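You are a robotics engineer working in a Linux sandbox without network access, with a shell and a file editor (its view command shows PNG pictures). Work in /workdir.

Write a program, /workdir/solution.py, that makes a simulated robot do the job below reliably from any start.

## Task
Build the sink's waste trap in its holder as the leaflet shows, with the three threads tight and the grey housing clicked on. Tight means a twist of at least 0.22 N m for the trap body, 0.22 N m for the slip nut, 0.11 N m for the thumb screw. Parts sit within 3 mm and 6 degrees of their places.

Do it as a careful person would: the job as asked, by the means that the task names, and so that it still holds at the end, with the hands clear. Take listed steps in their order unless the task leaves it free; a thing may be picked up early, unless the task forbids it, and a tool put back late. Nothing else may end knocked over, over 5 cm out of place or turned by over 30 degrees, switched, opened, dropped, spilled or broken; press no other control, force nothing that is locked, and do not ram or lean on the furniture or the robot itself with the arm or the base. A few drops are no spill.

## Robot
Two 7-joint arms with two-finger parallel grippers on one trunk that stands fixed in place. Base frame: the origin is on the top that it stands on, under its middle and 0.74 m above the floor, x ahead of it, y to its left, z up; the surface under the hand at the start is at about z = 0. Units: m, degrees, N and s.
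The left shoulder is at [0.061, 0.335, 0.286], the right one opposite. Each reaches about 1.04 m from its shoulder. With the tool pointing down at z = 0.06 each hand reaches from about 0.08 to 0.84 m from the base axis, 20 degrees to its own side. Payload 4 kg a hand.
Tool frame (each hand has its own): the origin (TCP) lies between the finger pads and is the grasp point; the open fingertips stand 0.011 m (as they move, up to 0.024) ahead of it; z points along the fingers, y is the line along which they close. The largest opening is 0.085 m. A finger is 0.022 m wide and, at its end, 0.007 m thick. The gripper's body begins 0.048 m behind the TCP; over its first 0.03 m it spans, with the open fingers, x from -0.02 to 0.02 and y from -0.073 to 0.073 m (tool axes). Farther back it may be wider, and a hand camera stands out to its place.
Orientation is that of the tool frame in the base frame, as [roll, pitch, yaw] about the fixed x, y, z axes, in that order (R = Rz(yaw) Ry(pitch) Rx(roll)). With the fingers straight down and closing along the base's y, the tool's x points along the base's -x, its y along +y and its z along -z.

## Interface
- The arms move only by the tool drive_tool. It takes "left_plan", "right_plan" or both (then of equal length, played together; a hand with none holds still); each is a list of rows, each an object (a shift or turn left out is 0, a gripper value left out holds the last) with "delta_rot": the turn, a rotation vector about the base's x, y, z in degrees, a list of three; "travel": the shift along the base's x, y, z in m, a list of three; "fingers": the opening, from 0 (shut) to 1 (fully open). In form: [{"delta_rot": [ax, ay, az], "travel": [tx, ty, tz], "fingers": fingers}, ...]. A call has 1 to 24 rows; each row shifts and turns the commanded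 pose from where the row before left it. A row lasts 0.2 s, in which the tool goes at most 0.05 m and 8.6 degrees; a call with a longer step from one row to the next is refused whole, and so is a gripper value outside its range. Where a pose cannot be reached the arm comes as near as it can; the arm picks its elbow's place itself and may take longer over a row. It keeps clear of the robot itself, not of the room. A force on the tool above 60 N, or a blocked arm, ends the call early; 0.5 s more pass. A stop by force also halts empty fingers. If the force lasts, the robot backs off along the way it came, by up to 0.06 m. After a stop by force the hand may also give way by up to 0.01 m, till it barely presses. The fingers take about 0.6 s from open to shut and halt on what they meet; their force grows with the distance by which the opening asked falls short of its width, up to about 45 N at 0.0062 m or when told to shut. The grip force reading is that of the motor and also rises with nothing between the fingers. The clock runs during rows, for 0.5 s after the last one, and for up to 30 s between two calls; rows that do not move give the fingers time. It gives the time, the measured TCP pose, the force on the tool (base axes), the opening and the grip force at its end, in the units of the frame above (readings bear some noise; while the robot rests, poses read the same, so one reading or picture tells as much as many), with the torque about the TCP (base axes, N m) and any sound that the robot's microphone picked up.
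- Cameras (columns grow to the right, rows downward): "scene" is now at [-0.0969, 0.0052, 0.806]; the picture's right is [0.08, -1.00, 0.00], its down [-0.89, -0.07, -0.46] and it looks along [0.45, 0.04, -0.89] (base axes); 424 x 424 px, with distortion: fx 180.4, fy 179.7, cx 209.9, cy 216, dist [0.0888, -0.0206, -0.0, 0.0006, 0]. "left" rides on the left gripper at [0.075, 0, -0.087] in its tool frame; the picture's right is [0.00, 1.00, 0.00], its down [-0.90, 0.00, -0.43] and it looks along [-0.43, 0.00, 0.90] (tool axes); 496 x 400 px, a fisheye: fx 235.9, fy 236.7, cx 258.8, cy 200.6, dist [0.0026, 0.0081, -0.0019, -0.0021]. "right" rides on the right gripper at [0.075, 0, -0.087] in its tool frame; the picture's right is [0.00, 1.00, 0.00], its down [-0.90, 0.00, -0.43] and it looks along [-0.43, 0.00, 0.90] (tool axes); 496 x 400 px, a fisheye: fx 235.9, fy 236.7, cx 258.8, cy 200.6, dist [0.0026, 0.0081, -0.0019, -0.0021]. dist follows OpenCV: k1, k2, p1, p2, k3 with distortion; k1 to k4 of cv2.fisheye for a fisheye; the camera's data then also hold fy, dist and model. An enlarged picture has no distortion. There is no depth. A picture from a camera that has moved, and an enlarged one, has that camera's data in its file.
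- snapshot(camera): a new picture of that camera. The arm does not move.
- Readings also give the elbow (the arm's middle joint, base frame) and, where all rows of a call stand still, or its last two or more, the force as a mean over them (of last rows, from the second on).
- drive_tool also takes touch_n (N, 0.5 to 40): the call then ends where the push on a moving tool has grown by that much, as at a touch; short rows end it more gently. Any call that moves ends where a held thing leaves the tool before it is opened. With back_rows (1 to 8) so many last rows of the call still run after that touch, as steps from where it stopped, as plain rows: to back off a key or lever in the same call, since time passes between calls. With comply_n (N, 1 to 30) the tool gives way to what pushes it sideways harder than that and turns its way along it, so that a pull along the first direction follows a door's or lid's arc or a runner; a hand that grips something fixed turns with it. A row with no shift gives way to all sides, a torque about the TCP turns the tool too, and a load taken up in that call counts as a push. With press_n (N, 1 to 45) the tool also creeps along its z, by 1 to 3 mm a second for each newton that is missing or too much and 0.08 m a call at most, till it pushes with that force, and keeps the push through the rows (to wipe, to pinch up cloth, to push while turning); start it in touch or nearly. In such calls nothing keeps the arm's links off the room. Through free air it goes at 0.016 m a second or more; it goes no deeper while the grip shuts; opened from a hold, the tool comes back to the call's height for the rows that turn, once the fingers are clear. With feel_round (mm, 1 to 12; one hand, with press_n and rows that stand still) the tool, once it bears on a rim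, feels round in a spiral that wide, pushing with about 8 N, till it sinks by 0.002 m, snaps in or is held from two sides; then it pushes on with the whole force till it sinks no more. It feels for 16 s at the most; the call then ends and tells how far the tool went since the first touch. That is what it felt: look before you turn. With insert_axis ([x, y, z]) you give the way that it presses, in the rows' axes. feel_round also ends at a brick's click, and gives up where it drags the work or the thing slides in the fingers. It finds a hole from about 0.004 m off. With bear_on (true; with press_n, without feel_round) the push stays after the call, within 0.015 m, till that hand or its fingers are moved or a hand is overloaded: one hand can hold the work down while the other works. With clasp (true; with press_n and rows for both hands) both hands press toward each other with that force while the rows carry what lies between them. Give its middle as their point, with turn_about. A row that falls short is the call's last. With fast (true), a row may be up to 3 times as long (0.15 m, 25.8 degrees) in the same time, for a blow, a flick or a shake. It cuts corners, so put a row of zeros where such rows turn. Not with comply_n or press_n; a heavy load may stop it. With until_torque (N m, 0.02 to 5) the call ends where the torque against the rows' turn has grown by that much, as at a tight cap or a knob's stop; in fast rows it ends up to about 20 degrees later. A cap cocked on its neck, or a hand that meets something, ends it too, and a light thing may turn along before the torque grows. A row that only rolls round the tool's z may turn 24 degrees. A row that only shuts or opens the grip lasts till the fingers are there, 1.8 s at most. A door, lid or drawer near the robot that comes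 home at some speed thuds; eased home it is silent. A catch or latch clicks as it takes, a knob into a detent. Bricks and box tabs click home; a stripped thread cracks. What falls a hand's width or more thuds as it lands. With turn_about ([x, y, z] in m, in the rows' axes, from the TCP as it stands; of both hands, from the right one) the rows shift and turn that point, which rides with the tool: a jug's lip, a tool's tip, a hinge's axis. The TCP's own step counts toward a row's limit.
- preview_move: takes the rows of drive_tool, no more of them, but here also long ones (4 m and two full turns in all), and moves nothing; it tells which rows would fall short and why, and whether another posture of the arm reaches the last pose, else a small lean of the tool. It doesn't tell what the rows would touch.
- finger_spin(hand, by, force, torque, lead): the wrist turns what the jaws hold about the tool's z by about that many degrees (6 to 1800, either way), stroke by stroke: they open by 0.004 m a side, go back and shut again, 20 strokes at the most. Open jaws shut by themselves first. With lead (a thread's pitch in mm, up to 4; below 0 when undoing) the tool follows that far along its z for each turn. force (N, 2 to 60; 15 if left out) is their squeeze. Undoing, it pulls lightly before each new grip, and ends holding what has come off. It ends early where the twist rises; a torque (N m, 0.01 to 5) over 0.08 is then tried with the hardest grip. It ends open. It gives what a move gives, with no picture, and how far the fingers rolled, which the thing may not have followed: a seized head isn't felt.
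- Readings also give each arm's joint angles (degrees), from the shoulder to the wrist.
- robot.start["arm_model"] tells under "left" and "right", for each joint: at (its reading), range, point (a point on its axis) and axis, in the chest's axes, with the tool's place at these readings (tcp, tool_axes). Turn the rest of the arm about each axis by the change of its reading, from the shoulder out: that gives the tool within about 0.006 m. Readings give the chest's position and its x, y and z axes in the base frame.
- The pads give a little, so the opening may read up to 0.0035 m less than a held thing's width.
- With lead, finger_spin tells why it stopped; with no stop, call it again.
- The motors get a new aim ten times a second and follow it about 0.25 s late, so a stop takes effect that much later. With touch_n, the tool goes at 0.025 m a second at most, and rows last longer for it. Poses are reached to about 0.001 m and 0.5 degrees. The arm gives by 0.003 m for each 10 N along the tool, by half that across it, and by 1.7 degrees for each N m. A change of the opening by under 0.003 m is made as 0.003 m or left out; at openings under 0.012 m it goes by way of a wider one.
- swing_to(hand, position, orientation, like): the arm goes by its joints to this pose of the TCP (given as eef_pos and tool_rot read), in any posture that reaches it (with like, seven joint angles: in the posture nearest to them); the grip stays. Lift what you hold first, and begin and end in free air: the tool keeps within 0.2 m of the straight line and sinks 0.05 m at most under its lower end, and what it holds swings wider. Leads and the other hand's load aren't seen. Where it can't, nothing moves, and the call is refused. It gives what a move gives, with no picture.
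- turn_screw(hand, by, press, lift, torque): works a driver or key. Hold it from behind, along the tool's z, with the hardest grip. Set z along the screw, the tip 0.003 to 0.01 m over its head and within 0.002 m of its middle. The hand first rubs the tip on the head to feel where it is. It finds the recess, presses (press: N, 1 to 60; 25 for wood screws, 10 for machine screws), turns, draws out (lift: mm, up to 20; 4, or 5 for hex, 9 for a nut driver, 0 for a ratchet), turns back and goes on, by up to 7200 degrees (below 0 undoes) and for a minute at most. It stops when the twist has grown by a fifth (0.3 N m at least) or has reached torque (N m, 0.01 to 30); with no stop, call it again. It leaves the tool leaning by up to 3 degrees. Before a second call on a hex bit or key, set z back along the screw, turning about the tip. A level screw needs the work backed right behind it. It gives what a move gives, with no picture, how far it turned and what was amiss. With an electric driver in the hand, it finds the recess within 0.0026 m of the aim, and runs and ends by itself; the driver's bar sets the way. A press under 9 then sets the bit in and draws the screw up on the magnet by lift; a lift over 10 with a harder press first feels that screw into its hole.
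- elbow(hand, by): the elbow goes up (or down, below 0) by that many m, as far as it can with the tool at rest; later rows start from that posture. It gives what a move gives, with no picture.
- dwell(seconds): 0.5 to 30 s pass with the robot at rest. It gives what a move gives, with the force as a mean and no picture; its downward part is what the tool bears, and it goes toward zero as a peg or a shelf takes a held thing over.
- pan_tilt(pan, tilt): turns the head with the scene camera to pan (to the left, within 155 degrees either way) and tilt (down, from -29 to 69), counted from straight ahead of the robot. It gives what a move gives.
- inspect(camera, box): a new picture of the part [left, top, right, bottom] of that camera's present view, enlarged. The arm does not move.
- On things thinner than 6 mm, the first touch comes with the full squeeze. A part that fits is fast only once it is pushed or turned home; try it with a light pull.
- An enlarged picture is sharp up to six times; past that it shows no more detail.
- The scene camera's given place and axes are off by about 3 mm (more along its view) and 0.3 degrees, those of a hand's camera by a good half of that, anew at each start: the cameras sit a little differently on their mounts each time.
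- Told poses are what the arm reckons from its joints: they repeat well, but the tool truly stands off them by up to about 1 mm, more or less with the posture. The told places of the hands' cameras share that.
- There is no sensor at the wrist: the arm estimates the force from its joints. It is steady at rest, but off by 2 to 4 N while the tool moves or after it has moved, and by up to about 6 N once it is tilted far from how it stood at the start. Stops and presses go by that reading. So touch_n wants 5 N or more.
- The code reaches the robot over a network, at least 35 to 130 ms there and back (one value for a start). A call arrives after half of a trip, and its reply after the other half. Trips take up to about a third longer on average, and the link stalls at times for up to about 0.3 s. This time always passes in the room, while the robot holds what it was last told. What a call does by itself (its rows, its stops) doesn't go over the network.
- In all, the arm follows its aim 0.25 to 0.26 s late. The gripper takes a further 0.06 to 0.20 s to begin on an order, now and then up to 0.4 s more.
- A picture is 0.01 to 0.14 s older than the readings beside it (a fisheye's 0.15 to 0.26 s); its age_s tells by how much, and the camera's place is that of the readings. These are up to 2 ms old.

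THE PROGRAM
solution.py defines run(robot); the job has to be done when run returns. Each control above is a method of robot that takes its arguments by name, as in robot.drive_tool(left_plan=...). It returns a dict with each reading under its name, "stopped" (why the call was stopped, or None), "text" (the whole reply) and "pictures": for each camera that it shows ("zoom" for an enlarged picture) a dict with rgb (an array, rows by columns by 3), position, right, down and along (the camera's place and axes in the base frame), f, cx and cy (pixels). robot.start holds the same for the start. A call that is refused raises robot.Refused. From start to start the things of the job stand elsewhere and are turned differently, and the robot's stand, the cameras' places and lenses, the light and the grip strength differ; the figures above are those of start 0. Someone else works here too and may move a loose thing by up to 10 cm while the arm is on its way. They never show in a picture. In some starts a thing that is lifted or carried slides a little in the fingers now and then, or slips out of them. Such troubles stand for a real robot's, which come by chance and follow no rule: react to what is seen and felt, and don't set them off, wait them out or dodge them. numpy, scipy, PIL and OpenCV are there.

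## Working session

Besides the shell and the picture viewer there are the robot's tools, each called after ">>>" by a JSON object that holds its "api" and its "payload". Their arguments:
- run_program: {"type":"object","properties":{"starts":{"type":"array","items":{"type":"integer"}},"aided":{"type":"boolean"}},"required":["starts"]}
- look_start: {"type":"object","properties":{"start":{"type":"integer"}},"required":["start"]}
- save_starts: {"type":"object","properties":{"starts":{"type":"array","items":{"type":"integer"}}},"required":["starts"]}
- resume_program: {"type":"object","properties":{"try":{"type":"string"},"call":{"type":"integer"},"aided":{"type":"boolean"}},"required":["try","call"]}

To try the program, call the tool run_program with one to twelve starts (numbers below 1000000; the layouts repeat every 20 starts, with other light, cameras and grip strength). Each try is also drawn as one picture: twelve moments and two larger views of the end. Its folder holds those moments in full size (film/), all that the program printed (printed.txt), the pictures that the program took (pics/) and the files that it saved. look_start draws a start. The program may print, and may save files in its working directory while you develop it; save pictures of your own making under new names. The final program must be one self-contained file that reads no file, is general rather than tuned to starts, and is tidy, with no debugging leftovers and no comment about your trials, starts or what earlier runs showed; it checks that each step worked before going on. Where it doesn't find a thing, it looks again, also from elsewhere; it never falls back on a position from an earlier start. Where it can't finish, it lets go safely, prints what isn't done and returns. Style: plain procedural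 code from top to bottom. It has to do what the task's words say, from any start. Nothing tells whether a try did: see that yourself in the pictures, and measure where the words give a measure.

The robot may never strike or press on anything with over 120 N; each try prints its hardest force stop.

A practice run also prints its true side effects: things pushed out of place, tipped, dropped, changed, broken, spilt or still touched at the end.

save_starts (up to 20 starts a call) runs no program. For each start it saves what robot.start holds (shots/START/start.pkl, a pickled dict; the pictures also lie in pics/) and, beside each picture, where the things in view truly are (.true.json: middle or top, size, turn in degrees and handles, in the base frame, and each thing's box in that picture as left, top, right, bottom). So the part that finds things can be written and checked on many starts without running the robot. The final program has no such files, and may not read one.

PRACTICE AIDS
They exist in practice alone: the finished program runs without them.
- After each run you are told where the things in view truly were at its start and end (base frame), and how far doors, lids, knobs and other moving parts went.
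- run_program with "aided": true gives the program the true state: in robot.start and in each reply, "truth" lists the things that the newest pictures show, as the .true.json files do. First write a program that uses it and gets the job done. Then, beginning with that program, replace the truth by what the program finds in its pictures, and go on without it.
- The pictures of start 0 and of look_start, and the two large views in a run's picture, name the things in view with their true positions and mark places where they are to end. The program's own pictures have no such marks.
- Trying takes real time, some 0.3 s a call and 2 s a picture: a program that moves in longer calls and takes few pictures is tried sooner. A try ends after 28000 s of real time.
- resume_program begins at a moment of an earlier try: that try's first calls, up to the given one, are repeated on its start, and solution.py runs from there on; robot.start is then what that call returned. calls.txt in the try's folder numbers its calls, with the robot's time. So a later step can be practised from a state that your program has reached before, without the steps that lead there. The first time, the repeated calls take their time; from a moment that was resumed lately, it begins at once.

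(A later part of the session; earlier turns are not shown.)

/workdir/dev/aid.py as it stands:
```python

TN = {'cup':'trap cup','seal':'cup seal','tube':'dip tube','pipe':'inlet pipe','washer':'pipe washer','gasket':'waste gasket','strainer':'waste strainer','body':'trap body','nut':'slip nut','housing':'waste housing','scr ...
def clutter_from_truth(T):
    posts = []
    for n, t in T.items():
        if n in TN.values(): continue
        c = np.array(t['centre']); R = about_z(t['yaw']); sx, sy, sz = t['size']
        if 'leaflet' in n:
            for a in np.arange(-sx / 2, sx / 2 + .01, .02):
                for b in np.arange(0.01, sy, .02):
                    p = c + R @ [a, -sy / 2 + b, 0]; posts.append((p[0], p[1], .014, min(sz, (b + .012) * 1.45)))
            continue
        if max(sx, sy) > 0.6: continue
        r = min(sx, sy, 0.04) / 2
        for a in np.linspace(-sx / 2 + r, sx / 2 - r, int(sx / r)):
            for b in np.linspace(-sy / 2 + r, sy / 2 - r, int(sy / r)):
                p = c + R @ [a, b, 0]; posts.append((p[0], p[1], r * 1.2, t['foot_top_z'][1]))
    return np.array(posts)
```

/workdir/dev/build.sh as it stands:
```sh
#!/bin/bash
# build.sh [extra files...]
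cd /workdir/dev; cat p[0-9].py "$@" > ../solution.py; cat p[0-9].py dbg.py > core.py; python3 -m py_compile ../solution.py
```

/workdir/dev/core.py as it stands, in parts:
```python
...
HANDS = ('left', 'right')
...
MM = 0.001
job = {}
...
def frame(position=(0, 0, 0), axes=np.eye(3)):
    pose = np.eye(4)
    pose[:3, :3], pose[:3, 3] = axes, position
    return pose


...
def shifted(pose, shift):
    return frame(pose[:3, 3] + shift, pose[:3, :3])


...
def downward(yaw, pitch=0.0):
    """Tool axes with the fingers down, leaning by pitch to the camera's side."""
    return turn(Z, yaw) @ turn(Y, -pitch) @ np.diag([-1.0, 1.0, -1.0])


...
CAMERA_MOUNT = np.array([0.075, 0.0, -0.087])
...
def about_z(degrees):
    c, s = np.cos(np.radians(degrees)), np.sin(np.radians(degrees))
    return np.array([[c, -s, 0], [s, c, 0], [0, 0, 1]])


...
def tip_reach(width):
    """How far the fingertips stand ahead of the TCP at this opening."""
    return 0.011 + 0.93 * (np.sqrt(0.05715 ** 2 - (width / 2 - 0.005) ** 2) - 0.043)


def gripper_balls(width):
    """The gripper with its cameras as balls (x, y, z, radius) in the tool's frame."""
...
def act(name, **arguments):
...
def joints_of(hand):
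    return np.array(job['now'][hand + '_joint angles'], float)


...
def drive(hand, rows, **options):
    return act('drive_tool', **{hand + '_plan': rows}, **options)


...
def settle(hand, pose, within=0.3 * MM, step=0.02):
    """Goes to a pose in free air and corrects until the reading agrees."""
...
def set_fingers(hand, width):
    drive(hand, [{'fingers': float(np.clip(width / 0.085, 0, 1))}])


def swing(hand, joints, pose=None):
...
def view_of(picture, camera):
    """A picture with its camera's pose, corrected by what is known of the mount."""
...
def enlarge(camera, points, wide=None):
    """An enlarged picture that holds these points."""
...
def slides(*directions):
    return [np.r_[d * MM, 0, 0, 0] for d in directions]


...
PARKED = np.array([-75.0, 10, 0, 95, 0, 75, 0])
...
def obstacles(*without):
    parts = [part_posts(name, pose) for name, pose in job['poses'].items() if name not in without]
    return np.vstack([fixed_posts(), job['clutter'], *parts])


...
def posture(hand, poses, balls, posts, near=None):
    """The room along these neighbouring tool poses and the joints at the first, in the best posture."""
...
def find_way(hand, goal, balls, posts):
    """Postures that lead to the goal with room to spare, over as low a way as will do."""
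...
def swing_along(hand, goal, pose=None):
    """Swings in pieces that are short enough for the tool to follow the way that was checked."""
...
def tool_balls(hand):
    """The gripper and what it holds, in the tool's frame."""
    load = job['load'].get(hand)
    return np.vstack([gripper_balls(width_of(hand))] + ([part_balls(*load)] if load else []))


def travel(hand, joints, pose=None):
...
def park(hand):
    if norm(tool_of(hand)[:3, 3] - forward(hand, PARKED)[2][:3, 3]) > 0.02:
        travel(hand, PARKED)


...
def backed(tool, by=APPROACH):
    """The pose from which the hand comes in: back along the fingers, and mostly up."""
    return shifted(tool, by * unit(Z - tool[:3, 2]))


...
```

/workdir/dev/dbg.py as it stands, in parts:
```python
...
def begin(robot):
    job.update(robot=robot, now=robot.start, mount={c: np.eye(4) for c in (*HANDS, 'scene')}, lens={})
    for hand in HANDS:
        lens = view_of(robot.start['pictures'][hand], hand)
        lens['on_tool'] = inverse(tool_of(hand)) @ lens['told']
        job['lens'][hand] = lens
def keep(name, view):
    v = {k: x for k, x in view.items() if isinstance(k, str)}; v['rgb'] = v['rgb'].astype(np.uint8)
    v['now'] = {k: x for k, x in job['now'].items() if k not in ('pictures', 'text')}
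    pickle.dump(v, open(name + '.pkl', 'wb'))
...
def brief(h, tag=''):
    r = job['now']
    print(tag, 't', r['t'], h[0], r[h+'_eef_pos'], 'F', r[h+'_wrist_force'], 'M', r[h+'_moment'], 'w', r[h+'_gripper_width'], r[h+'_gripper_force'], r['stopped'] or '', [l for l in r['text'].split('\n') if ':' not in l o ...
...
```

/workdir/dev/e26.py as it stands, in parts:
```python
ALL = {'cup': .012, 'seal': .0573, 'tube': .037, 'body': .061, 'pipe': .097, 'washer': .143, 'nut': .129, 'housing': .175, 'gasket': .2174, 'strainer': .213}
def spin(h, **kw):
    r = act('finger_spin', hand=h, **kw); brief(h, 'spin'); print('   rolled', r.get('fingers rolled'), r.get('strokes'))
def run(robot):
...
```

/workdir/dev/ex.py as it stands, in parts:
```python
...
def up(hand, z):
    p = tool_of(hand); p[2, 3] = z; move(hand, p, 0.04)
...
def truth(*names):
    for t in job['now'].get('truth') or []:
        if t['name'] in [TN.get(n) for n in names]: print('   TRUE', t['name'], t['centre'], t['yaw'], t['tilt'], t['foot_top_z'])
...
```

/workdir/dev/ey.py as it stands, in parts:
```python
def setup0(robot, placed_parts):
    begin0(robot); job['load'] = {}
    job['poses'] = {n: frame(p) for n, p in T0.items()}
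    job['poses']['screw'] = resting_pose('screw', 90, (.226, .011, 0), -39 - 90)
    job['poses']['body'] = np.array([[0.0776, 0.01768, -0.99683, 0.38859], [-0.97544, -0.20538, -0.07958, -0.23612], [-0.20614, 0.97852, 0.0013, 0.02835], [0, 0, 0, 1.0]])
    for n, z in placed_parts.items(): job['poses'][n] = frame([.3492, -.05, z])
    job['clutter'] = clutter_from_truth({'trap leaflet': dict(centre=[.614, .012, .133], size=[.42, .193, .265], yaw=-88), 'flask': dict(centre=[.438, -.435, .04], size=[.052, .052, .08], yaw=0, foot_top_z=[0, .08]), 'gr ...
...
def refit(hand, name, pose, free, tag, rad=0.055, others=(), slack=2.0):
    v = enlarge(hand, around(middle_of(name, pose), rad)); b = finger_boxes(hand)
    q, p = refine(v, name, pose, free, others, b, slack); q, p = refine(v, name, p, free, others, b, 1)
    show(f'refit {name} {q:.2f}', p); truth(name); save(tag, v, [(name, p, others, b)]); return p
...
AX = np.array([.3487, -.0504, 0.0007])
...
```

>>> {"api": "resume_program", "payload": {"try": "033_start0", "call": 473, "aided": true}}

```text
start 0: the program ran to its end; ended at 1378 s after 54 calls; force stops 0; side effects: none; picture: runs/034_start0/film.png
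truly, at the start (base frame, m): trap cup middle [0.138, -0.062, 0.031], turned -163.0 degrees; cup seal middle [0.265, 0.089, 0.011], turned -92.0 degrees; dip tube middle [0.24, -0.087, 0.03], turned 105.0 degrees; inlet pipe middle [0.341, 0.14, 0.048], turned -9.0 degrees; pipe washer middle [0.35, 0.086, 0.012], turned -92.0 degrees; waste gasket middle [0.435, 0.083, 0.011], turned -92.0 degrees; waste strainer middle [0.439, -0.132, 0.006], turned 93.0 degrees; trap body middle [0.347, -0.256, 0.025], turned -86.0 degrees; slip nut middle [0.173, 0.11, 0.012], turned 148.0 degrees; waste housing middle [0.451, 0.243, 0.023], turned -177.0 degrees; thumb screw middle [0.226, 0.011, 0.01], turned -39.0 degrees; trap leaflet middle [0.614, 0.012, 0.133], turned -88.0 degrees; seal rest middle [0.35, 0.086, 0.005], turned -92.0 degrees; soap grate middle [0.378, -0.355, 0.007], turned -86.0 degrees; short flask middle [0.438, -0.435, 0.04], turned -90.0 degrees; screw block middle [0.288, 0.265, 0.011], turned -90.0 degrees
truly, at the end (base frame, m): trap cup middle [0.348, -0.05, 0.043], turned 87.0 degrees; inlet pipe middle [0.348, -0.05, 0.145], turned -145.0 degrees; waste gasket middle [0.348, -0.05, 0.219], turned 143.0 degrees; waste strainer middle [0.348, -0.05, 0.219], turned -92.0 degrees; trap body middle [0.361, -0.039, 0.102], turned 38.0 degrees; slip nut middle [0.348, -0.05, 0.141], turned 141.0 degrees; waste housing middle [0.348, -0.05, 0.198], turned -15.0 degrees; thumb screw middle [0.347, -0.05, 0.224], turned 171.0 degrees; seal rest middle [0.349, 0.086, 0.005], turned -92.0 degrees; trap leaflet middle [0.614, 0.012, 0.133], turned -88.0 degrees; stone stand middle [0.323, -0.632, 0.011], turned -90.0 degrees; soap grate middle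 [0.378, -0.355, 0.007], turned -86.0 degrees; black collar middle [0.258, -0.435, 0.013], turned -90.0 degrees; screw block middle [0.293, 0.265, 0.011], turned -90.0 degrees; tall flask middle [0.438, -0.835, 0.055], turned -90.0 degrees; black pump head middle [0.265, -0.36, 0.009], turned -90.0 degrees
, -0.12, 0.05] w 0.0196 44.4  []
  tr4 t 1079.8 l [0.3465, -0.0497, 0.2709] F [-1.2, -1.4, -0.1] M [0.28, -0.09, -0.03] w 0.0196 45.0  []
  tr5 t 1081.0 l [0.3466, -0.0497, 0.2686] F [-0.6, -1.2, 0.6] M [0.19, -0.1, -0.03] w 0.0196 45.2  []
  tr6 t 1082.2 l [0.347, -0.0499, 0.2663] F [-0.8, 0.0, -0.2] M [0.03, 0.0, -0.03] w 0.0196 44.6  []
  tr7 t 1083.3 l [0.3471, -0.0499, 0.2662] F [-0.8, -0.3, 3.1] M [0.08, 0.05, -0.04] w 0.0196 44.4  []
   TRUE waste strainer [0.347, -0.049, 0.219] -12.0 0 [0.212, 0.225]
   TRUE thumb screw [0.347, -0.05, 0.226] 169.0 0 [0.205, 0.246]
   TRUE waste strainer [0.347, -0.049, 0.219] -12.0 0 [0.213, 0.225]
   TRUE thumb screw [0.347, -0.05, 0.226] 169.0 0 [0.205, 0.246]
spin t 1147.2 l [0.348, -0.0492, 0.2631] F [-2.4, -0.2, 0.2] M [0.16, -0.27, -0.01] w 0.0292 0.0  ['fingers rolled: 720.0', 'strokes: 5']
   rolled 720.0 5
   TRUE waste strainer [0.348, -0.05, 0.219] 26.0 0 [0.213, 0.225]
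   TRUE waste housing [0.348, -0.049, 0.198] 102.0 0 [0.175, 0.221]
   TRUE thumb screw [0.348, -0.049, 0.226] 169.0 0 [0.205, 0.246]
spin t 1205.2 l [0.3472, -0.0473, 0.2636] F [-1.4, -0.5, -0.5] M [0.44, 0.02, 0.0] w 0.0292 0.0  ['fingers rolled: 720.0', 'strokes: 5']
   rolled 720.0 5
   TRUE waste strainer [0.348, -0.05, 0.219] 149.0 0 [0.212, 0.225]
   TRUE waste housing [0.348, -0.05, 0.198] -135.0 0 [0.175, 0.221]
   TRUE thumb screw [0.348, -0.05, 0.226] 169.0 0 [0.205, 0.246]
spin t 1262.3 l [0.3467, -0.0468, 0.2641] F [0.1, -0.2, 0.3] M [0.14, 0.12, -0.02] w 0.0292 0.2  ['fingers rolled: 720.0', 'strokes: 5']
   rolled 720.0 5
   TRUE waste strainer [0.349, -0.05, 0.219] -149.0 0 [0.213, 0.225]
   TRUE waste housing [0.348, -0.049, 0.198] -73.0 0 [0.175, 0.221]
   TRUE thumb screw [0.348, -0.049, 0.225] 169.0 0 [0.205, 0.246]
spin t 1319.5 l [0.3475, -0.0474, 0.2641] F [-1.0, -0.2, 0.2] M [0.07, -0.12, -0.04] w 0.0292 0.1  ['fingers rolled: 720.0', 'strokes: 5']
   rolled 720.0 5
   TRUE waste strainer [0.348, -0.049, 0.219] -12.0 1 [0.212, 0.225]
   TRUE waste housing [0.348, -0.05, 0.198] 64.0 1 [0.175, 0.221]
   TRUE thumb screw [0.348, -0.049, 0.225] 169.0 1 [0.204, 0.246]
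spin t 1377.8 l [0.3459, -0.0455, 0.2649] F [-0.9, -1.4, -0.6] M [0.34, -0.05, -0.09] w 0.0292 0.0  ['fingers rolled: 720.0', 'strokes: 5']
   rolled 720.0 5
   TRUE waste strainer [0.348, -0.05, 0.219] -92.0 1 [0.212, 0.225]
   TRUE waste housing [0.348, -0.05, 0.198] -15.0 1 [0.175, 0.221]
   TRUE thumb screw [0.347, -0.05, 0.224] 171.0 1 [0.204, 0.245]
```

```bash
cd /workdir; cut -c1-420 runs/034_start0/printed.txt | head -3;  cut -c1-170 runs/034_start0/printed.txt | tail -n +3
```

```text
feel t 1029.0 r [0.2843, 0.2489, 0.0525] F [0.1, -0.9, 3.1] M [-0.11, -0.1, 0.4] w 0.02 45.1 stopped in row 3 (right hand): it sank and bears again, or is held from two sides; the commanded pose is now the measured one ['the right tool went since the first touch: [0.0038, -0.0033, -0.0159]', 'stopped in row 3 (right hand): it sank and bears again, or is held from two sides; the commanded pose is now the measured one'
{'stopped': 'stopped in row 3 (right hand): it sank and bears again, or is held from two sides; the commanded pose is now the measured one', 't': 1029.0, 'the right tool went since the first touch': [0.0038, -0.0033, -0.0159], 'head pan, tilt': [4.7, 62.9], 'stopped in row 3 (right hand)': 'it sank and bears again, or is held from two sides; the commanded pose is now the measured one', 'truth': [{'name': 'trap cup', 
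   TRUE thumb screw [0.293, 0.264, 0.027] -116.0 3 [0.006, 0.048]
   TRUE thumb screw [0.293, 0.264, 0.027] -116.0 3 [0.006, 0.048]
   TRUE screw block [0.293, 0.265, 0.011] -90.0 0 [0.0, 0.022]
  tr0 t 1030.3 r [0.2844, 0.2491, 0.0525] F [0.2, -1.2, 2.5] M [-0.1, -0.13, 0.35] w 0.02 44.7 stopped in row 3 (right hand): the force on the tool changed by as much as 
   TRUE thumb screw [0.293, 0.265, 0.027] -116.0 3 [0.006, 0.048]
   TRUE screw block [0.293, 0.265, 0.011] -90.0 0 [0.0, 0.022]
   TRUE thumb screw [0.293, 0.265, 0.027] -116.0 0 [0.006, 0.047]
   TRUE screw block [0.293, 0.265, 0.011] -90.0 0 [0.0, 0.022]
take screw 0.0069376782912102175 75
refit screw 0.71 [292.9  264.48   5.58] axis [0. 0. 1.] yaw 0.0
   TRUE thumb screw [0.293, 0.265, 0.027] -116.0 0 [0.006, 0.047]
at t 1058.7 l [0.293, 0.2641, 0.0578] F [-0.4, 0.4, -1.3] M [0.03, 0.03, -0.11] w 0.0403 0.1  []
grip t 1060.3 l [0.293, 0.2641, 0.0577] F [-0.7, 0.2, -1.3] M [0.09, -0.06, -0.12] w 0.0196 44.7  []
None
held screw 0.76 in tool [-1.17 -2.1  61.03] axis [-0.003  0.023 -1.   ] yaw -105.1
   world [349.77 -52.8  229.48] axis [0.004 0.025 1.   ] yaw -74.8
   TRUE thumb screw [0.349, -0.051, 0.25] 169.0 1 [0.23, 0.271]
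   target strainer 0.78 [347.95 -50.47 213.  ] axis [0. 0. 1.] yaw 0.0
hover t 1074.0 l [0.3466, -0.0499, 0.2804] F [-2.2, -1.6, 0.3] M [0.41, -0.42, -0.12] w 0.0196 44.5  []
  tr0 t 1075.1 l [0.3468, -0.0498, 0.2789] F [-1.6, -1.2, 1.1] M [0.35, -0.32, -0.06] w 0.0196 45.1  []
  tr1 t 1076.3 l [0.3466, -0.0499, 0.2764] F [-1.6, -0.3, 1.9] M [0.16, -0.26, 0.02] w 0.0196 44.8  []
  tr2 t 1077.5 l [0.3468, -0.0498, 0.2742] F [-1.2, -0.5, 0.0] M [0.09, -0.13, -0.01] w 0.0196 44.9  []
  tr3 t 1078.7 l [0.3468, -0.05, 0.273] F [-1.0, -1.0, 0.8] M [0.16, -0.12, 0.05] w 0.0196 44.4  []
  tr4 t 1079.8 l [0.3465, -0.0497, 0.2709] F [-1.2, -1.4, -0.1] M [0.28, -0.09, -0.03] w 0.0196 45.0  []
  tr5 t 1081.0 l [0.3466, -0.0497, 0.2686] F [-0.6, -1.2, 0.6] M [0.19, -0.1, -0.03] w 0.0196 45.2  []
  tr6 t 1082.2 l [0.347, -0.0499, 0.2663] F [-0.8, 0.0, -0.2] M [0.03, 0.0, -0.03] w 0.0196 44.6  []
  tr7 t 1083.3 l [0.3471, -0.0499, 0.2662] F [-0.8, -0.3, 3.1] M [0.08, 0.05, -0.04] w 0.0196 44.4  []
   TRUE waste strainer [0.347, -0.049, 0.219] -12.0 0 [0.212, 0.225]
   TRUE thumb screw [0.347, -0.05, 0.226] 169.0 0 [0.205, 0.246]
   TRUE waste strainer [0.347, -0.049, 0.219] -12.0 0 [0.213, 0.225]
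   TRUE thumb screw [0.347, -0.05, 0.226] 169.0 0 [0.205, 0.246]
spin t 1147.2 l [0.348, -0.0492, 0.2631] F [-2.4, -0.2, 0.2] M [0.16, -0.27, -0.01] w 0.0292 0.0  ['fingers rolled: 720.0', 'strokes: 5']
   rolled 720.0 5
   TRUE waste strainer [0.348, -0.05, 0.219] 26.0 0 [0.213, 0.225]
   TRUE waste housing [0.348, -0.049, 0.198] 102.0 0 [0.175, 0.221]
   TRUE thumb screw [0.348, -0.049, 0.226] 169.0 0 [0.205, 0.246]
spin t 1205.2 l [0.3472, -0.0473, 0.2636] F [-1.4, -0.5, -0.5] M [0.44, 0.02, 0.0] w 0.0292 0.0  ['fingers rolled: 720.0', 'strokes: 5']
   rolled 720.0 5
   TRUE waste strainer [0.348, -0.05, 0.219] 149.0 0 [0.212, 0.225]
   TRUE waste housing [0.348, -0.05, 0.198] -135.0 0 [0.175, 0.221]
   TRUE thumb screw [0.348, -0.05, 0.226] 169.0 0 [0.205, 0.246]
spin t 1262.3 l [0.3467, -0.0468, 0.2641] F [0.1, -0.2, 0.3] M [0.14, 0.12, -0.02] w 0.0292 0.2  ['fingers rolled: 720.0', 'strokes: 5']
   rolled 720.0 5
   TRUE waste strainer [0.349, -0.05, 0.219] -149.0 0 [0.213, 0.225]
   TRUE waste housing [0.348, -0.049, 0.198] -73.0 0 [0.175, 0.221]
   TRUE thumb screw [0.348, -0.049, 0.225] 169.0 0 [0.205, 0.246]
spin t 1319.5 l [0.3475, -0.0474, 0.2641] F [-1.0, -0.2, 0.2] M [0.07, -0.12, -0.04] w 0.0292 0.1  ['fingers rolled: 720.0', 'strokes: 5']
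   rolled 720.0 5
   TRUE waste strainer [0.348, -0.049, 0.219] -12.0 1 [0.212, 0.225]
   TRUE waste housing [0.348, -0.05, 0.198] 64.0 1 [0.175, 0.221]
   TRUE thumb screw [0.348, -0.049, 0.225] 169.0 1 [0.204, 0.246]
spin t 1377.8 l [0.3459, -0.0455, 0.2649] F [-0.9, -1.4, -0.6] M [0.34, -0.05, -0.09] w 0.0292 0.0  ['fingers rolled: 720.0', 'strokes: 5']
   rolled 720.0 5
   TRUE waste strainer [0.348, -0.05, 0.219] -92.0 1 [0.212, 0.225]
   TRUE waste housing [0.348, -0.05, 0.198] -15.0 1 [0.175, 0.221]
   TRUE thumb screw [0.347, -0.05, 0.224] 171.0 1 [0.204, 0.245]
```

```bash
cd /workdir/dev; tail -1 ../runs/034_start0/calls.txt
cat > e27.py <<'EOF'
ALL = {'cup': .012, 'seal': .0573, 'tube': .037, 'body': .061, 'pipe': .097, 'washer': .143, 'nut': .129, 'housing': .175, 'gasket': .2174, 'strainer': .213, 'screw': .204}
def spin(h, **kw):
    r = act('finger_spin', hand=h, **kw); brief(h, 'spin'); print('   rolled', r.get('fingers rolled'), r.get('strokes'), r['right_wrist_force'], r['right_moment'])
def run(robot):
    setup0(robot, ALL); h = 'left'; o = 'right'
    job['poses']['body'] = frame(AX + .061 * Z, about_z(39))
    job['poses']['block'] = frame([.2932, .2642, 0])
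    up(h, 0.33); park(h)
    opts = []
    for sp in range(0, 360, 15):
        for lean in (90, -90):
            R = downward(sp, lean); g = frame(AX + .184 * Z + (8 * MM - tip_reach(.04)) * R[:, 2], R)
            room, q = posture(o, [shifted(g, -.08 * R[:, 2]), g], gripper_balls(.07), obstacles(*ALL))
            if room > .005: opts.append((room, sp, lean, q, g)); print(round(room, 3), sp, lean, R[:, 2], R[:, 0], q)
    room, sp, lean, q, g = max(opts, key=lambda o: o[0] + .003 * o[4][2, 0])
    set_fingers(o, .07); travel(o, q, shifted(g, -.08 * g[:3, 2])); drive(o, [{}] * 3)
    p = refit(o, 'housing', job['poses']['housing'], slides(X, Y, Z), 'housing_side', rad=.045, others=[(n, job['poses'][n]) for n in ('strainer', 'screw', 'nut', 'pipe')])
    g = shifted(g, (p[:3, 3] - AX) * [1, 1, 0]); settle(o, g); brief(o, 'at'); set_fingers(o, .03); brief(o, 'hold')
    act('snapshot', camera=o); truth('housing')
    t = frame([.3478, -.0498, .204 + .028 + tip_reach(.02)], downward(0))
    room, q = posture(h, [backed(t), t], gripper_balls(.04), obstacles(*ALL), joints_of(h)); print(room, q)
    set_fingers(h, .036)
    for stop in find_way(h, q, tool_balls(h), obstacles()): swing_along(h, stop)
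    settle(h, t); brief(h, 'at screw')
    for i in range(5):
        spin(h, by=720, force=15, torque=0.16, lead=1)
        act('snapshot', camera=h); truth('screw', 'housing')
        if job['now']['stopped'] or 'stopped' in r_last(): break
    for tq in (0.2, 0.25, 0.3, 0.4, 0.5):
        spin(h, by=90, force=15, torque=tq, lead=1)
        act('snapshot', camera=h); truth('screw', 'housing')
def r_last(): return ''
EOF
sed -i "s/^def spin(h, \*\*kw):/def spin(h, **kw):\n    global LAST/; s/brief(h, 'spin');/LAST = r['stopped']; brief(h, 'spin');/; s/if job\['now'\]\['stopped'\] or 'stopped' in r_last(): break/if LAST: break/" e27.py
./build.sh dbg.py ex.py aid.py ey.py e27.py
```

```text
527 1377.9 s snapshot
```

>>> {"api": "resume_program", "payload": {"try": "034_start0", "call": 527, "aided": true}}

```text
start 0: the program ran to its end; ended at 1574 s after 38 calls; force stops 0; side effects: tidy leaflet was pushed out of place; trap bowl is still touched; picture: runs/035_start0/film.png
truly, at the start (base frame, m): trap cup middle [0.138, -0.062, 0.031], turned -163.0 degrees; cup seal middle [0.265, 0.089, 0.011], turned -92.0 degrees; dip tube middle [0.24, -0.087, 0.03], turned 105.0 degrees; inlet pipe middle [0.341, 0.14, 0.048], turned -9.0 degrees; pipe washer middle [0.35, 0.086, 0.012], turned -92.0 degrees; waste gasket middle [0.435, 0.083, 0.011], turned -92.0 degrees; waste strainer middle [0.439, -0.132, 0.006], turned 93.0 degrees; trap body middle [0.347, -0.256, 0.025], turned -86.0 degrees; slip nut middle [0.173, 0.11, 0.012], turned 148.0 degrees; waste housing middle [0.451, 0.243, 0.023], turned -177.0 degrees; thumb screw middle [0.226, 0.011, 0.01], turned -39.0 degrees; trap leaflet middle [0.614, 0.012, 0.133], turned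 -88.0 degrees; seal rest middle [0.35, 0.086, 0.005], turned -92.0 degrees; soap grate middle [0.378, -0.355, 0.007], turned -86.0 degrees; short flask middle [0.438, -0.435, 0.04], turned -90.0 degrees; screw block middle [0.288, 0.265, 0.011], turned -90.0 degrees
truly, at the end (base frame, m): trap cup middle [0.348, -0.05, 0.043], turned 89.0 degrees; inlet pipe middle [0.349, -0.05, 0.147], turned -25.0 degrees; waste gasket middle [0.348, -0.049, 0.221], turned -96.0 degrees; waste strainer middle [0.348, -0.05, 0.22], turned 28.0 degrees; trap body middle [0.361, -0.039, 0.102], turned 40.0 degrees; slip nut middle [0.348, -0.05, 0.141], turned 143.0 degrees; waste housing middle [0.349, -0.05, 0.2], turned 105.0 degrees; thumb screw middle [0.349, -0.049, 0.222], turned 109.0 degrees; seal rest middle [0.349, 0.086, 0.005], turned -92.0 degrees; trap leaflet middle [0.614, 0.012, 0.133], turned -88.0 degrees; soap grate middle [0.378, -0.355, 0.007], turned -86.0 degrees; black pump head middle [0.265, -0.36, 0.009], turned -90.0 degrees; screw block middle [0.293, 0.265, 0.011], turned -90.0 degrees; short flask middle [0.438, -0.435, 0.04], turned -90.0 degrees; black collar middle [0.258, -0.435, 0.013], turned -90.0 degrees; neck seal middle [0.343, -0.445, 0.005], turned -90.0 degrees
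49, 0.2] 105.0 0 [0.177, 0.223]
   TRUE thumb screw [0.349, -0.049, 0.223] -88.0 0 [0.203, 0.244]
spin t 1467.7 l [0.3486, -0.0487, 0.2507] F [-1.2, -0.8, -0.1] M [0.22, 0.0, -0.06] w 0.0292 0.0 the twist at the wrist rose to the torque asked for ['fingers rolled: 400.0', 'strokes: 4', 'stopped: the twist at the wrist rose to the torque asked for']
   rolled 400.0 4 [0.5, -2.2, 0.5] [-0.14, -0.09, 0.01]
   TRUE waste housing [0.349, -0.049, 0.2] 105.0 0 [0.177, 0.223]
   TRUE thumb screw [0.349, -0.049, 0.222] -166.0 0 [0.201, 0.243]
spin t 1479.7 l [0.3487, -0.0487, 0.2508] F [0.8, 0.2, -1.5] M [-0.07, 0.22, -0.07] w 0.0292 0.1 the twist at the wrist rose to the torque asked for ['fingers rolled: 2.0', 'strokes: 2', 'stopped: the twist at the wrist rose to the torque asked for']
   rolled 2.0 2 [-0.8, -2.7, 1.1] [-0.3, -0.24, -0.14]
   TRUE waste housing [0.349, -0.049, 0.2] 105.0 0 [0.177, 0.223]
   TRUE thumb screw [0.349, -0.049, 0.222] 178.0 0 [0.201, 0.242]
spin t 1498.9 l [0.3484, -0.0487, 0.2509] F [-1.1, -0.4, -1.2] M [0.09, -0.09, 0.0] w 0.0292 0.0 the twist at the wrist rose to the torque asked for ['fingers rolled: 22.0', 'strokes: 2', 'stopped: the twist at the wrist rose to the torque asked for']
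   rolled 22.0 2 [1.0, -2.3, 0.4] [-0.13, -0.11, 0.08]
   TRUE waste housing [0.349, -0.05, 0.2] 105.0 0 [0.177, 0.223]
   TRUE thumb screw [0.349, -0.049, 0.222] 159.0 0 [0.201, 0.242]
spin t 1519.9 l [0.349, -0.0496, 0.2502] F [-0.8, -0.9, 0.0] M [0.22, 0.03, -0.12] w 0.0292 0.0 the twist at the wrist rose to the torque asked for ['fingers rolled: 57.0', 'strokes: 3', 'stopped: the twist at the wrist rose to the torque asked for']
   rolled 57.0 3 [1.0, -2.7, 0.2] [-0.03, 0.02, 0.12]
   TRUE waste housing [0.349, -0.05, 0.2] 105.0 0 [0.177, 0.223]
   TRUE thumb screw [0.349, -0.049, 0.222] 131.0 0 [0.201, 0.242]
spin t 1542.9 l [0.3494, -0.0499, 0.25] F [0.5, -1.1, -0.2] M [0.21, 0.16, -0.01] w 0.0292 0.1  ['fingers rolled: 90.0', 'strokes: 3']
   rolled 90.0 3 [-0.7, -3.0, 0.0] [-0.04, -0.01, -0.08]
   TRUE waste housing [0.349, -0.049, 0.2] 105.0 0 [0.177, 0.223]
   TRUE thumb screw [0.349, -0.049, 0.222] 121.0 0 [0.201, 0.242]
spin t 1573.4 l [0.3491, -0.0488, 0.2509] F [-3.1, -0.9, -1.0] M [0.24, -0.3, -0.03] w 0.0292 0.1  ['fingers rolled: 90.0', 'strokes: 3']
   rolled 90.0 3 [-0.6, -1.0, 0.7] [-0.25, 0.06, -0.2]
   TRUE waste housing [0.349, -0.05, 0.2] 105.0 0 [0.177, 0.223]
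   TRUE thumb screw [0.349, -0.049, 0.222] 109.0 0 [0.201, 0.242]
```

```bash
cd /workdir; cut -c1-200 runs/035_start0/printed.txt
```

```text
0.021 90 90 [ 0.  1. -0.] [-0. -0. -1.] [-23.2937  60.1939  -0.     129.11   -66.9806  86.3345   8.5573]
0.025 105 90 [-0.2588  0.9659 -0.    ] [ 0. -0. -1.] [-15.7     60.0294  -0.     111.9334 -59.5477  94.0934  -6.9226]
0.021 120 90 [-0.5    0.866 -0.   ] [ 0. -0. -1.] [-24.6889  66.828  -26.7723  94.3351 -41.3762  88.254  -31.9436]
0.012 135 90 [-0.7071  0.7071 -0.    ] [ 0. -0. -1.] [-14.0814  71.3931 -26.0521  75.9541 -36.5863 102.5317 -39.9318]
0.021 270 -90 [ 0.  1. -0.] [0. 0. 1.] [-23.2937  60.1939  -0.     129.11   113.0194 -86.3345   8.5573]
0.025 285 -90 [-0.2588  0.9659 -0.    ] [-0.  0.  1.] [-15.7     60.0294   0.     111.9334 120.4523 -94.0934  -6.9226]
0.019 300 -90 [-0.5    0.866 -0.   ] [-0.  0.  1.] [-24.6889  66.828  -26.7723  94.3351 -41.3762  88.254  148.0564]
0.016 315 -90 [-0.7071  0.7071 -0.    ] [-0.  0.  1.] [-14.0814  71.3931 -26.0521  75.9541 -36.5863 102.5317 140.0682]
solution.py:769: UserWarning: Gimbal lock detected. Setting third angle to zero since it is not possible to uniquely determine all angles.
  swing_along(hand, stop)
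solution.py:770: UserWarning: Gimbal lock detected. Setting third angle to zero since it is not possible to uniquely determine all angles.
  swing_along(hand, joints, pose)
refit housing 0.55 [349.8  -49.91 174.88] axis [0. 0. 1.] yaw 0.0
   TRUE waste housing [0.348, -0.05, 0.198] 102.0 0 [0.175, 0.221]
at t 1293.1 r [0.3537, -0.0638, 0.1845] F [1.1, -2.6, 0.0] M [-0.12, -0.23, 0.04] w 0.0703 0.1  []
hold t 1294.9 r [0.3535, -0.0638, 0.1842] F [1.1, -1.6, 0.5] M [-0.17, 0.0, 0.07] w 0.0396 44.4  []
   TRUE waste housing [0.349, -0.05, 0.199] 105.0 0 [0.177, 0.222]
0.025 [ 52.8463  22.9278  -0.      73.044    0.      84.0282 127.1537]
at screw t 1311.5 l [0.3478, -0.0504, 0.256] F [-0.4, -0.2, 0.2] M [0.16, 0.02, -0.05] w 0.0359 0.1  []
spin t 1369.3 l [0.3483, -0.0488, 0.2532] F [-1.3, 0.2, -1.4] M [0.04, -0.02, -0.15] w 0.0292 0.1  ['fingers rolled: 720.0', 'strokes: 5']
   rolled 720.0 5 [-0.2, -1.3, 0.0] [-0.06, 0.06, 0.08]
   TRUE waste housing [0.349, -0.049, 0.2] 105.0 0 [0.177, 0.223]
   TRUE thumb screw [0.349, -0.049, 0.225] -89.0 0 [0.204, 0.246]
spin t 1426.4 l [0.3487, -0.0496, 0.2514] F [-1.6, -0.4, -0.4] M [0.24, -0.15, -0.02] w 0.0292 0.0  ['fingers rolled: 720.0', 'strokes: 5']
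   rolled 720.0 5 [0.6, -1.2, -0.5] [0.02, 0.08, -0.03]
   TRUE waste housing [0.349, -0.049, 0.2] 105.0 0 [0.177, 0.223]
   TRUE thumb screw [0.349, -0.049, 0.223] -88.0 0 [0.203, 0.244]
spin t 1467.7 l [0.3486, -0.0487, 0.2507] F [-1.2, -0.8, -0.1] M [0.22, 0.0, -0.06] w 0.0292 0.0 the twist at the wrist rose to the torque asked for ['fingers rolled: 400.0', 'strokes: 4', 'stopped: t
   rolled 400.0 4 [0.5, -2.2, 0.5] [-0.14, -0.09, 0.01]
   TRUE waste housing [0.349, -0.049, 0.2] 105.0 0 [0.177, 0.223]
   TRUE thumb screw [0.349, -0.049, 0.222] -166.0 0 [0.201, 0.243]
spin t 1479.7 l [0.3487, -0.0487, 0.2508] F [0.8, 0.2, -1.5] M [-0.07, 0.22, -0.07] w 0.0292 0.1 the twist at the wrist rose to the torque asked for ['fingers rolled: 2.0', 'strokes: 2', 'stopped: the
   rolled 2.0 2 [-0.8, -2.7, 1.1] [-0.3, -0.24, -0.14]
   TRUE waste housing [0.349, -0.049, 0.2] 105.0 0 [0.177, 0.223]
   TRUE thumb screw [0.349, -0.049, 0.222] 178.0 0 [0.201, 0.242]
spin t 1498.9 l [0.3484, -0.0487, 0.2509] F [-1.1, -0.4, -1.2] M [0.09, -0.09, 0.0] w 0.0292 0.0 the twist at the wrist rose to the torque asked for ['fingers rolled: 22.0', 'strokes: 2', 'stopped: th
   rolled 22.0 2 [1.0, -2.3, 0.4] [-0.13, -0.11, 0.08]
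   TRUE waste housing [0.349, -0.05, 0.2] 105.0 0 [0.177, 0.223]
   TRUE thumb screw [0.349, -0.049, 0.222] 159.0 0 [0.201, 0.242]
spin t 1519.9 l [0.349, -0.0496, 0.2502] F [-0.8, -0.9, 0.0] M [0.22, 0.03, -0.12] w 0.0292 0.0 the twist at the wrist rose to the torque asked for ['fingers rolled: 57.0', 'strokes: 3', 'stopped: the
   rolled 57.0 3 [1.0, -2.7, 0.2] [-0.03, 0.02, 0.12]
   TRUE waste housing [0.349, -0.05, 0.2] 105.0 0 [0.177, 0.223]
   TRUE thumb screw [0.349, -0.049, 0.222] 131.0 0 [0.201, 0.242]
spin t 1542.9 l [0.3494, -0.0499, 0.25] F [0.5, -1.1, -0.2] M [0.21, 0.16, -0.01] w 0.0292 0.1  ['fingers rolled: 90.0', 'strokes: 3']
   rolled 90.0 3 [-0.7, -3.0, 0.0] [-0.04, -0.01, -0.08]
   TRUE waste housing [0.349, -0.049, 0.2] 105.0 0 [0.177, 0.223]
   TRUE thumb screw [0.349, -0.049, 0.222] 121.0 0 [0.201, 0.242]
spin t 1573.4 l [0.3491, -0.0488, 0.2509] F [-3.1, -0.9, -1.0] M [0.24, -0.3, -0.03] w 0.0292 0.1  ['fingers rolled: 90.0', 'strokes: 3']
   rolled 90.0 3 [-0.6, -1.0, 0.7] [-0.25, 0.06, -0.2]
   TRUE waste housing [0.349, -0.05, 0.2] 105.0 0 [0.177, 0.223]
   TRUE thumb screw [0.349, -0.049, 0.222] 109.0 0 [0.201, 0.242]
```

```bash
cd /workdir/dev
cat e7.py c1.py t1.py; python3 - <<'EOF'
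import pickle,glob
f=sorted(glob.glob('/workdir/runs/0[01]*/pics/*zoom*.png'))
import cv2
print({cv2.imread(x).shape for x in f})
EOF
```

```text
def go(hand,pose):
    q=solve_arm(hand,pose,near=joints_of(hand))
    if q is None: print('noik'); return False
    swing(hand,q,pose); drive(hand,[{}]*3); return True
def run(robot):
    begin(robot); T={t['name']:np.array(t['centre']) for t in robot.start['truth']}
    H=np.array([0.349,-0.0495,0.025])
    park={h:np.array([-75,10,0,95,0,75,0.]) for h in HANDS}
    for h in HANDS: swing(h,park[h]); print(joints_of(h),tool_of(h)[:3,3],forward(h,park[h])[2][:3,3])
    for h in HANDS:
        k=0
        for yaw,pitch,hh,dx in [(0,0,.14,0),(90,0,.14,0),(-90,0,.14,0),(180,0,.16,0),(0,0,.28,0),(180,0,.28,0),(0,0,.12,.075),(0,0,.22,.1),(0,25,.2,.15),(60*-SIDE[h],35,.2,.15),(0,-15,.2,0),(90,0,.2,.1),(-90,0,.2,.1)]:
            R=downward(yaw,pitch); cam=H+[0,0,hh]-about_z(yaw)@[dx,0,0]
            p=cam-R@CAMERA_MOUNT
            if p[2]<0.1: p[2]=0.13
            if go(h,frame(p,R)): keep(f'cal_{h}_{k:02d}',enlarge(h,around(H,.038)))
            k+=1
        names=['inlet pipe','slip nut','waste housing','cup seal','pipe washer','waste gasket'] if h=='left' else ['trap cup','dip tube','waste strainer','trap body','thumb screw']
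        for n in names:
            c=T[n]
            for k,(yaw,pitch,hh,dx) in enumerate([(0,0,.2,0),(0,0,.2,.12),(-60*SIDE[h],25,.2,.18)]):
                R=downward(yaw,pitch); cam=c+[0,0,hh+c[2]]-about_z(yaw)@[dx,0,0]
                if go(h,frame(cam-R@CAMERA_MOUNT,R)): keep(f'{n.split()[1]}_{k}',enlarge(h,around(c,.055 if n in('trap body','inlet pipe') else .04)))
        if h=='left':
            R=downward(-150,25); go(h,frame([.2,.2,.25],R)); keep('pole',view_of(act('snapshot',camera=h)['pictures'][h],h))
        swing(h,park[h])
from core import *
import glob, core
from scipy.optimize import least_squares
D='/workdir/runs/010_start0'
obs={}; ims=[]
for h in HANDS:
    obs[h]=[]
    for f in sorted(glob.glob(f'{D}/cal_{h}_*.pkl')):
        v=load(f); pose=frame([0.349,-0.0495,0],about_z(0))
        s,pose=best_shift(v,'holder',pose,lattice(X,Y,8*MM,MM),0.8)
        q,pose=refine(v,'holder',pose,slides(X,Y,Z)+tilts(X,Y,Z))
        pts,ways=visible_edges(v,'holder',pose); top=pts[:,2]>0.0249; pts,ways=pts[top],ways[top]
        px,n=edge_normals(v,pose,pts,ways); sc=pixels_per_mm(v,pose[:3,3])
        off,w=edge_peaks(v,px,n,0.7*sc,sc); ok=w[:,0]>0.3
        obs[h].append((v,pts[ok],(px+n*off[:,:1])[ok],n[ok]))
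        print(h,f[-6:-4],round(s,2),round(q,2),(pose[:3,3]*1000).round(2),round(heading(pose[:3,0]),2),ok.sum())
        ims.append(cv2.resize(overlay(v,[('holder',pose,(),())]),(260,260)))
def res(x,h,split=False):
    M=frame(x[:3]*MM,turn(x[3:6])); out=[]
    for v,pts,uv,n in obs[h]:
        v=dict(v,pose=v['told']@M,f=v['f']*(1+x[6]/100))
        r=np.hypot(pts[:,0],pts[:,1]); s=np.where(r>0.025,x[11]/30,x[12]/21.2)
        P=apply(frame(x[7:10]*MM,about_z(x[10])),np.c_[pts[:,:2]*s[:,None],pts[:,2]*0])
        out.append(((project(v,P)-uv)*n).sum(1)/pixels_per_mm(v,P[0]))
    return out if split else np.concatenate(out)
for h in HANDS:
  for fixf in (0,1):
    x0=np.array([0,0,0,0,0,0,0,349,-49.5,25,0,30,21.2])
    r=least_squares(lambda x:np.r_[res(x,h),x[6]*100*fixf],x0,loss='soft_l1',f_scale=0.1); print(h,r.x.round(2),[round(float(np.sqrt(np.mean(o**2))),2) for o in res(r.x,h,1)])
  np.save(f'mount0_{h}.npy',frame(r.x[:3]*MM,turn(r.x[3:6])))
from core import *
import core, json, glob, time, sys
exec(open('aid.py').read())
def truth_of(s):
    T={}
    for f in glob.glob(f'/workdir/shots/{s}/pics/*.true.json'):
        d=json.load(open(f))
        for t in (d if isinstance(d,list) else d.get('things',d)): T[t['name']]=t
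    return T
def setup(s,flip=1):
    T=truth_of(s); st=pickle.load(open(f'/workdir/shots/{s}/start.pkl','rb'))
    class R: start=st
    begin(R); job['now']=dict(st); job['load']={}
    for h in HANDS: job['now'][h+'_joint angles']=PARKED.tolist()
    P={}
    for n,tn in TN.items():
        if tn not in T: continue
        t=T[tn]; c=np.array(t['centre'])
        if n=='body':
            c=c-0.0165*about_z(t['yaw'])[:,0]; P[n]=resting_pose(n,90,c*[1,1,0],t['yaw']-90*flip,80*flip)
        elif n=='screw': P[n]=resting_pose(n,90,c*[1,1,0],t['yaw']+90*flip)
        else: P[n]=frame([c[0],c[1],t['foot_top_z'][0]])
    if 'block' not in P: P['block']=frame(np.array(T['trap leaflet']['centre'])*[1,1,0]+[-.326,.26,0])
    job['poses']=P; job['clutter']=clutter_from_truth(T)
if __name__=='__main__':
  for s in range(20):
    for flip in (1,-1):
        setup(s,flip); out=[]; t0=time.time()
        for n in ORDER:
            if n not in job['poses']: continue
            if n in('body','screw'): o=[]
            elif flip==1: o=grip_options(n,job['poses'][n],(0,))
            if n in('body','screw') or (flip==1 and not o):
                try:
                    h,spin,lean,j,tg=plan_regrip(n); out.append(f'{n}:{h[0]} lean{lean}->{"up" if tg[2,2]>.9 else "LIE"}{tg[:2,3].round(2)}')
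                except Setback as e: out.append(f'{n}:FAIL')
            elif flip==1 and o[0][0]<0.012: out.append(f'{n}:{o[0][1][0]}{o[0][0]*1000:.0f}')
            del job['poses'][n]
        print(s,flip,round(time.time()-t0,1),' '.join(out),flush=True)
{(496, 496, 3), (424, 424, 3)}
```

```bash
cd /workdir/dev; cat > e28.py <<'EOF'
def lookpose(hand, spot, height):
    for yaw in (0, 45, -45, 90, -90, 135, -135, 180):
        R = downward(yaw); pose = frame(np.array([*spot, height]) - R @ CAMERA_MOUNT, R)
        room, q = posture(hand, [pose], tool_balls(hand), obstacles(), joints_of(hand))
        if room > 0.012: return q, pose
    return None, None
def run(robot):
    begin(robot); job.update(poses={}, clutter=np.zeros((0, 4)), load={})
    T = {t['name']: t for t in robot.start['truth']}
    def note():
        for t in job['now'].get('truth') or []: T[t['name']] = t
    rows = [{'travel': [-0.03, 0, 0.03]}] * 3
    act('drive_tool', left_plan=rows, right_plan=rows)
    for h in HANDS: swing(h, PARKED)
    act('pan_tilt', pan=0, tilt=63)
    wide = view_of(act('snapshot', camera='scene')['pictures']['scene'], 'scene'); keep('wide', wide); note()
    k = 0
    for x in (0.1, 0.48):
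        for y in (-0.46, -0.1, 0.26, 0.6):
            keep(f'tile{k}', enlarge('scene', [(x + a, y + b, 0) for a in (-.21, .21) for b in (-.2, .2)], wide)); k += 1; note()
    for k, (h, spot) in enumerate([('left', (0.14, 0.55)), ('left', (0.2, 0.02))]):
        q, pose = lookpose(h, spot, 0.42)
        if q is None: print('none', spot); continue
        travel(h, q, pose); drive(h, [{}] * 3)
        keep(f'hand{k}', view_of(act('snapshot', camera=h)['pictures'][h], h)); note()
        keep(f'handz{k}', enlarge(h, [(spot[0] + a, spot[1] + b, 0) for a in (-.2, .2) for b in (-.2, .2)])); note()
    pickle.dump(T, open('truth.pkl', 'wb'))
EOF
./build.sh dbg.py e28.py
```

```text
(no output)
```

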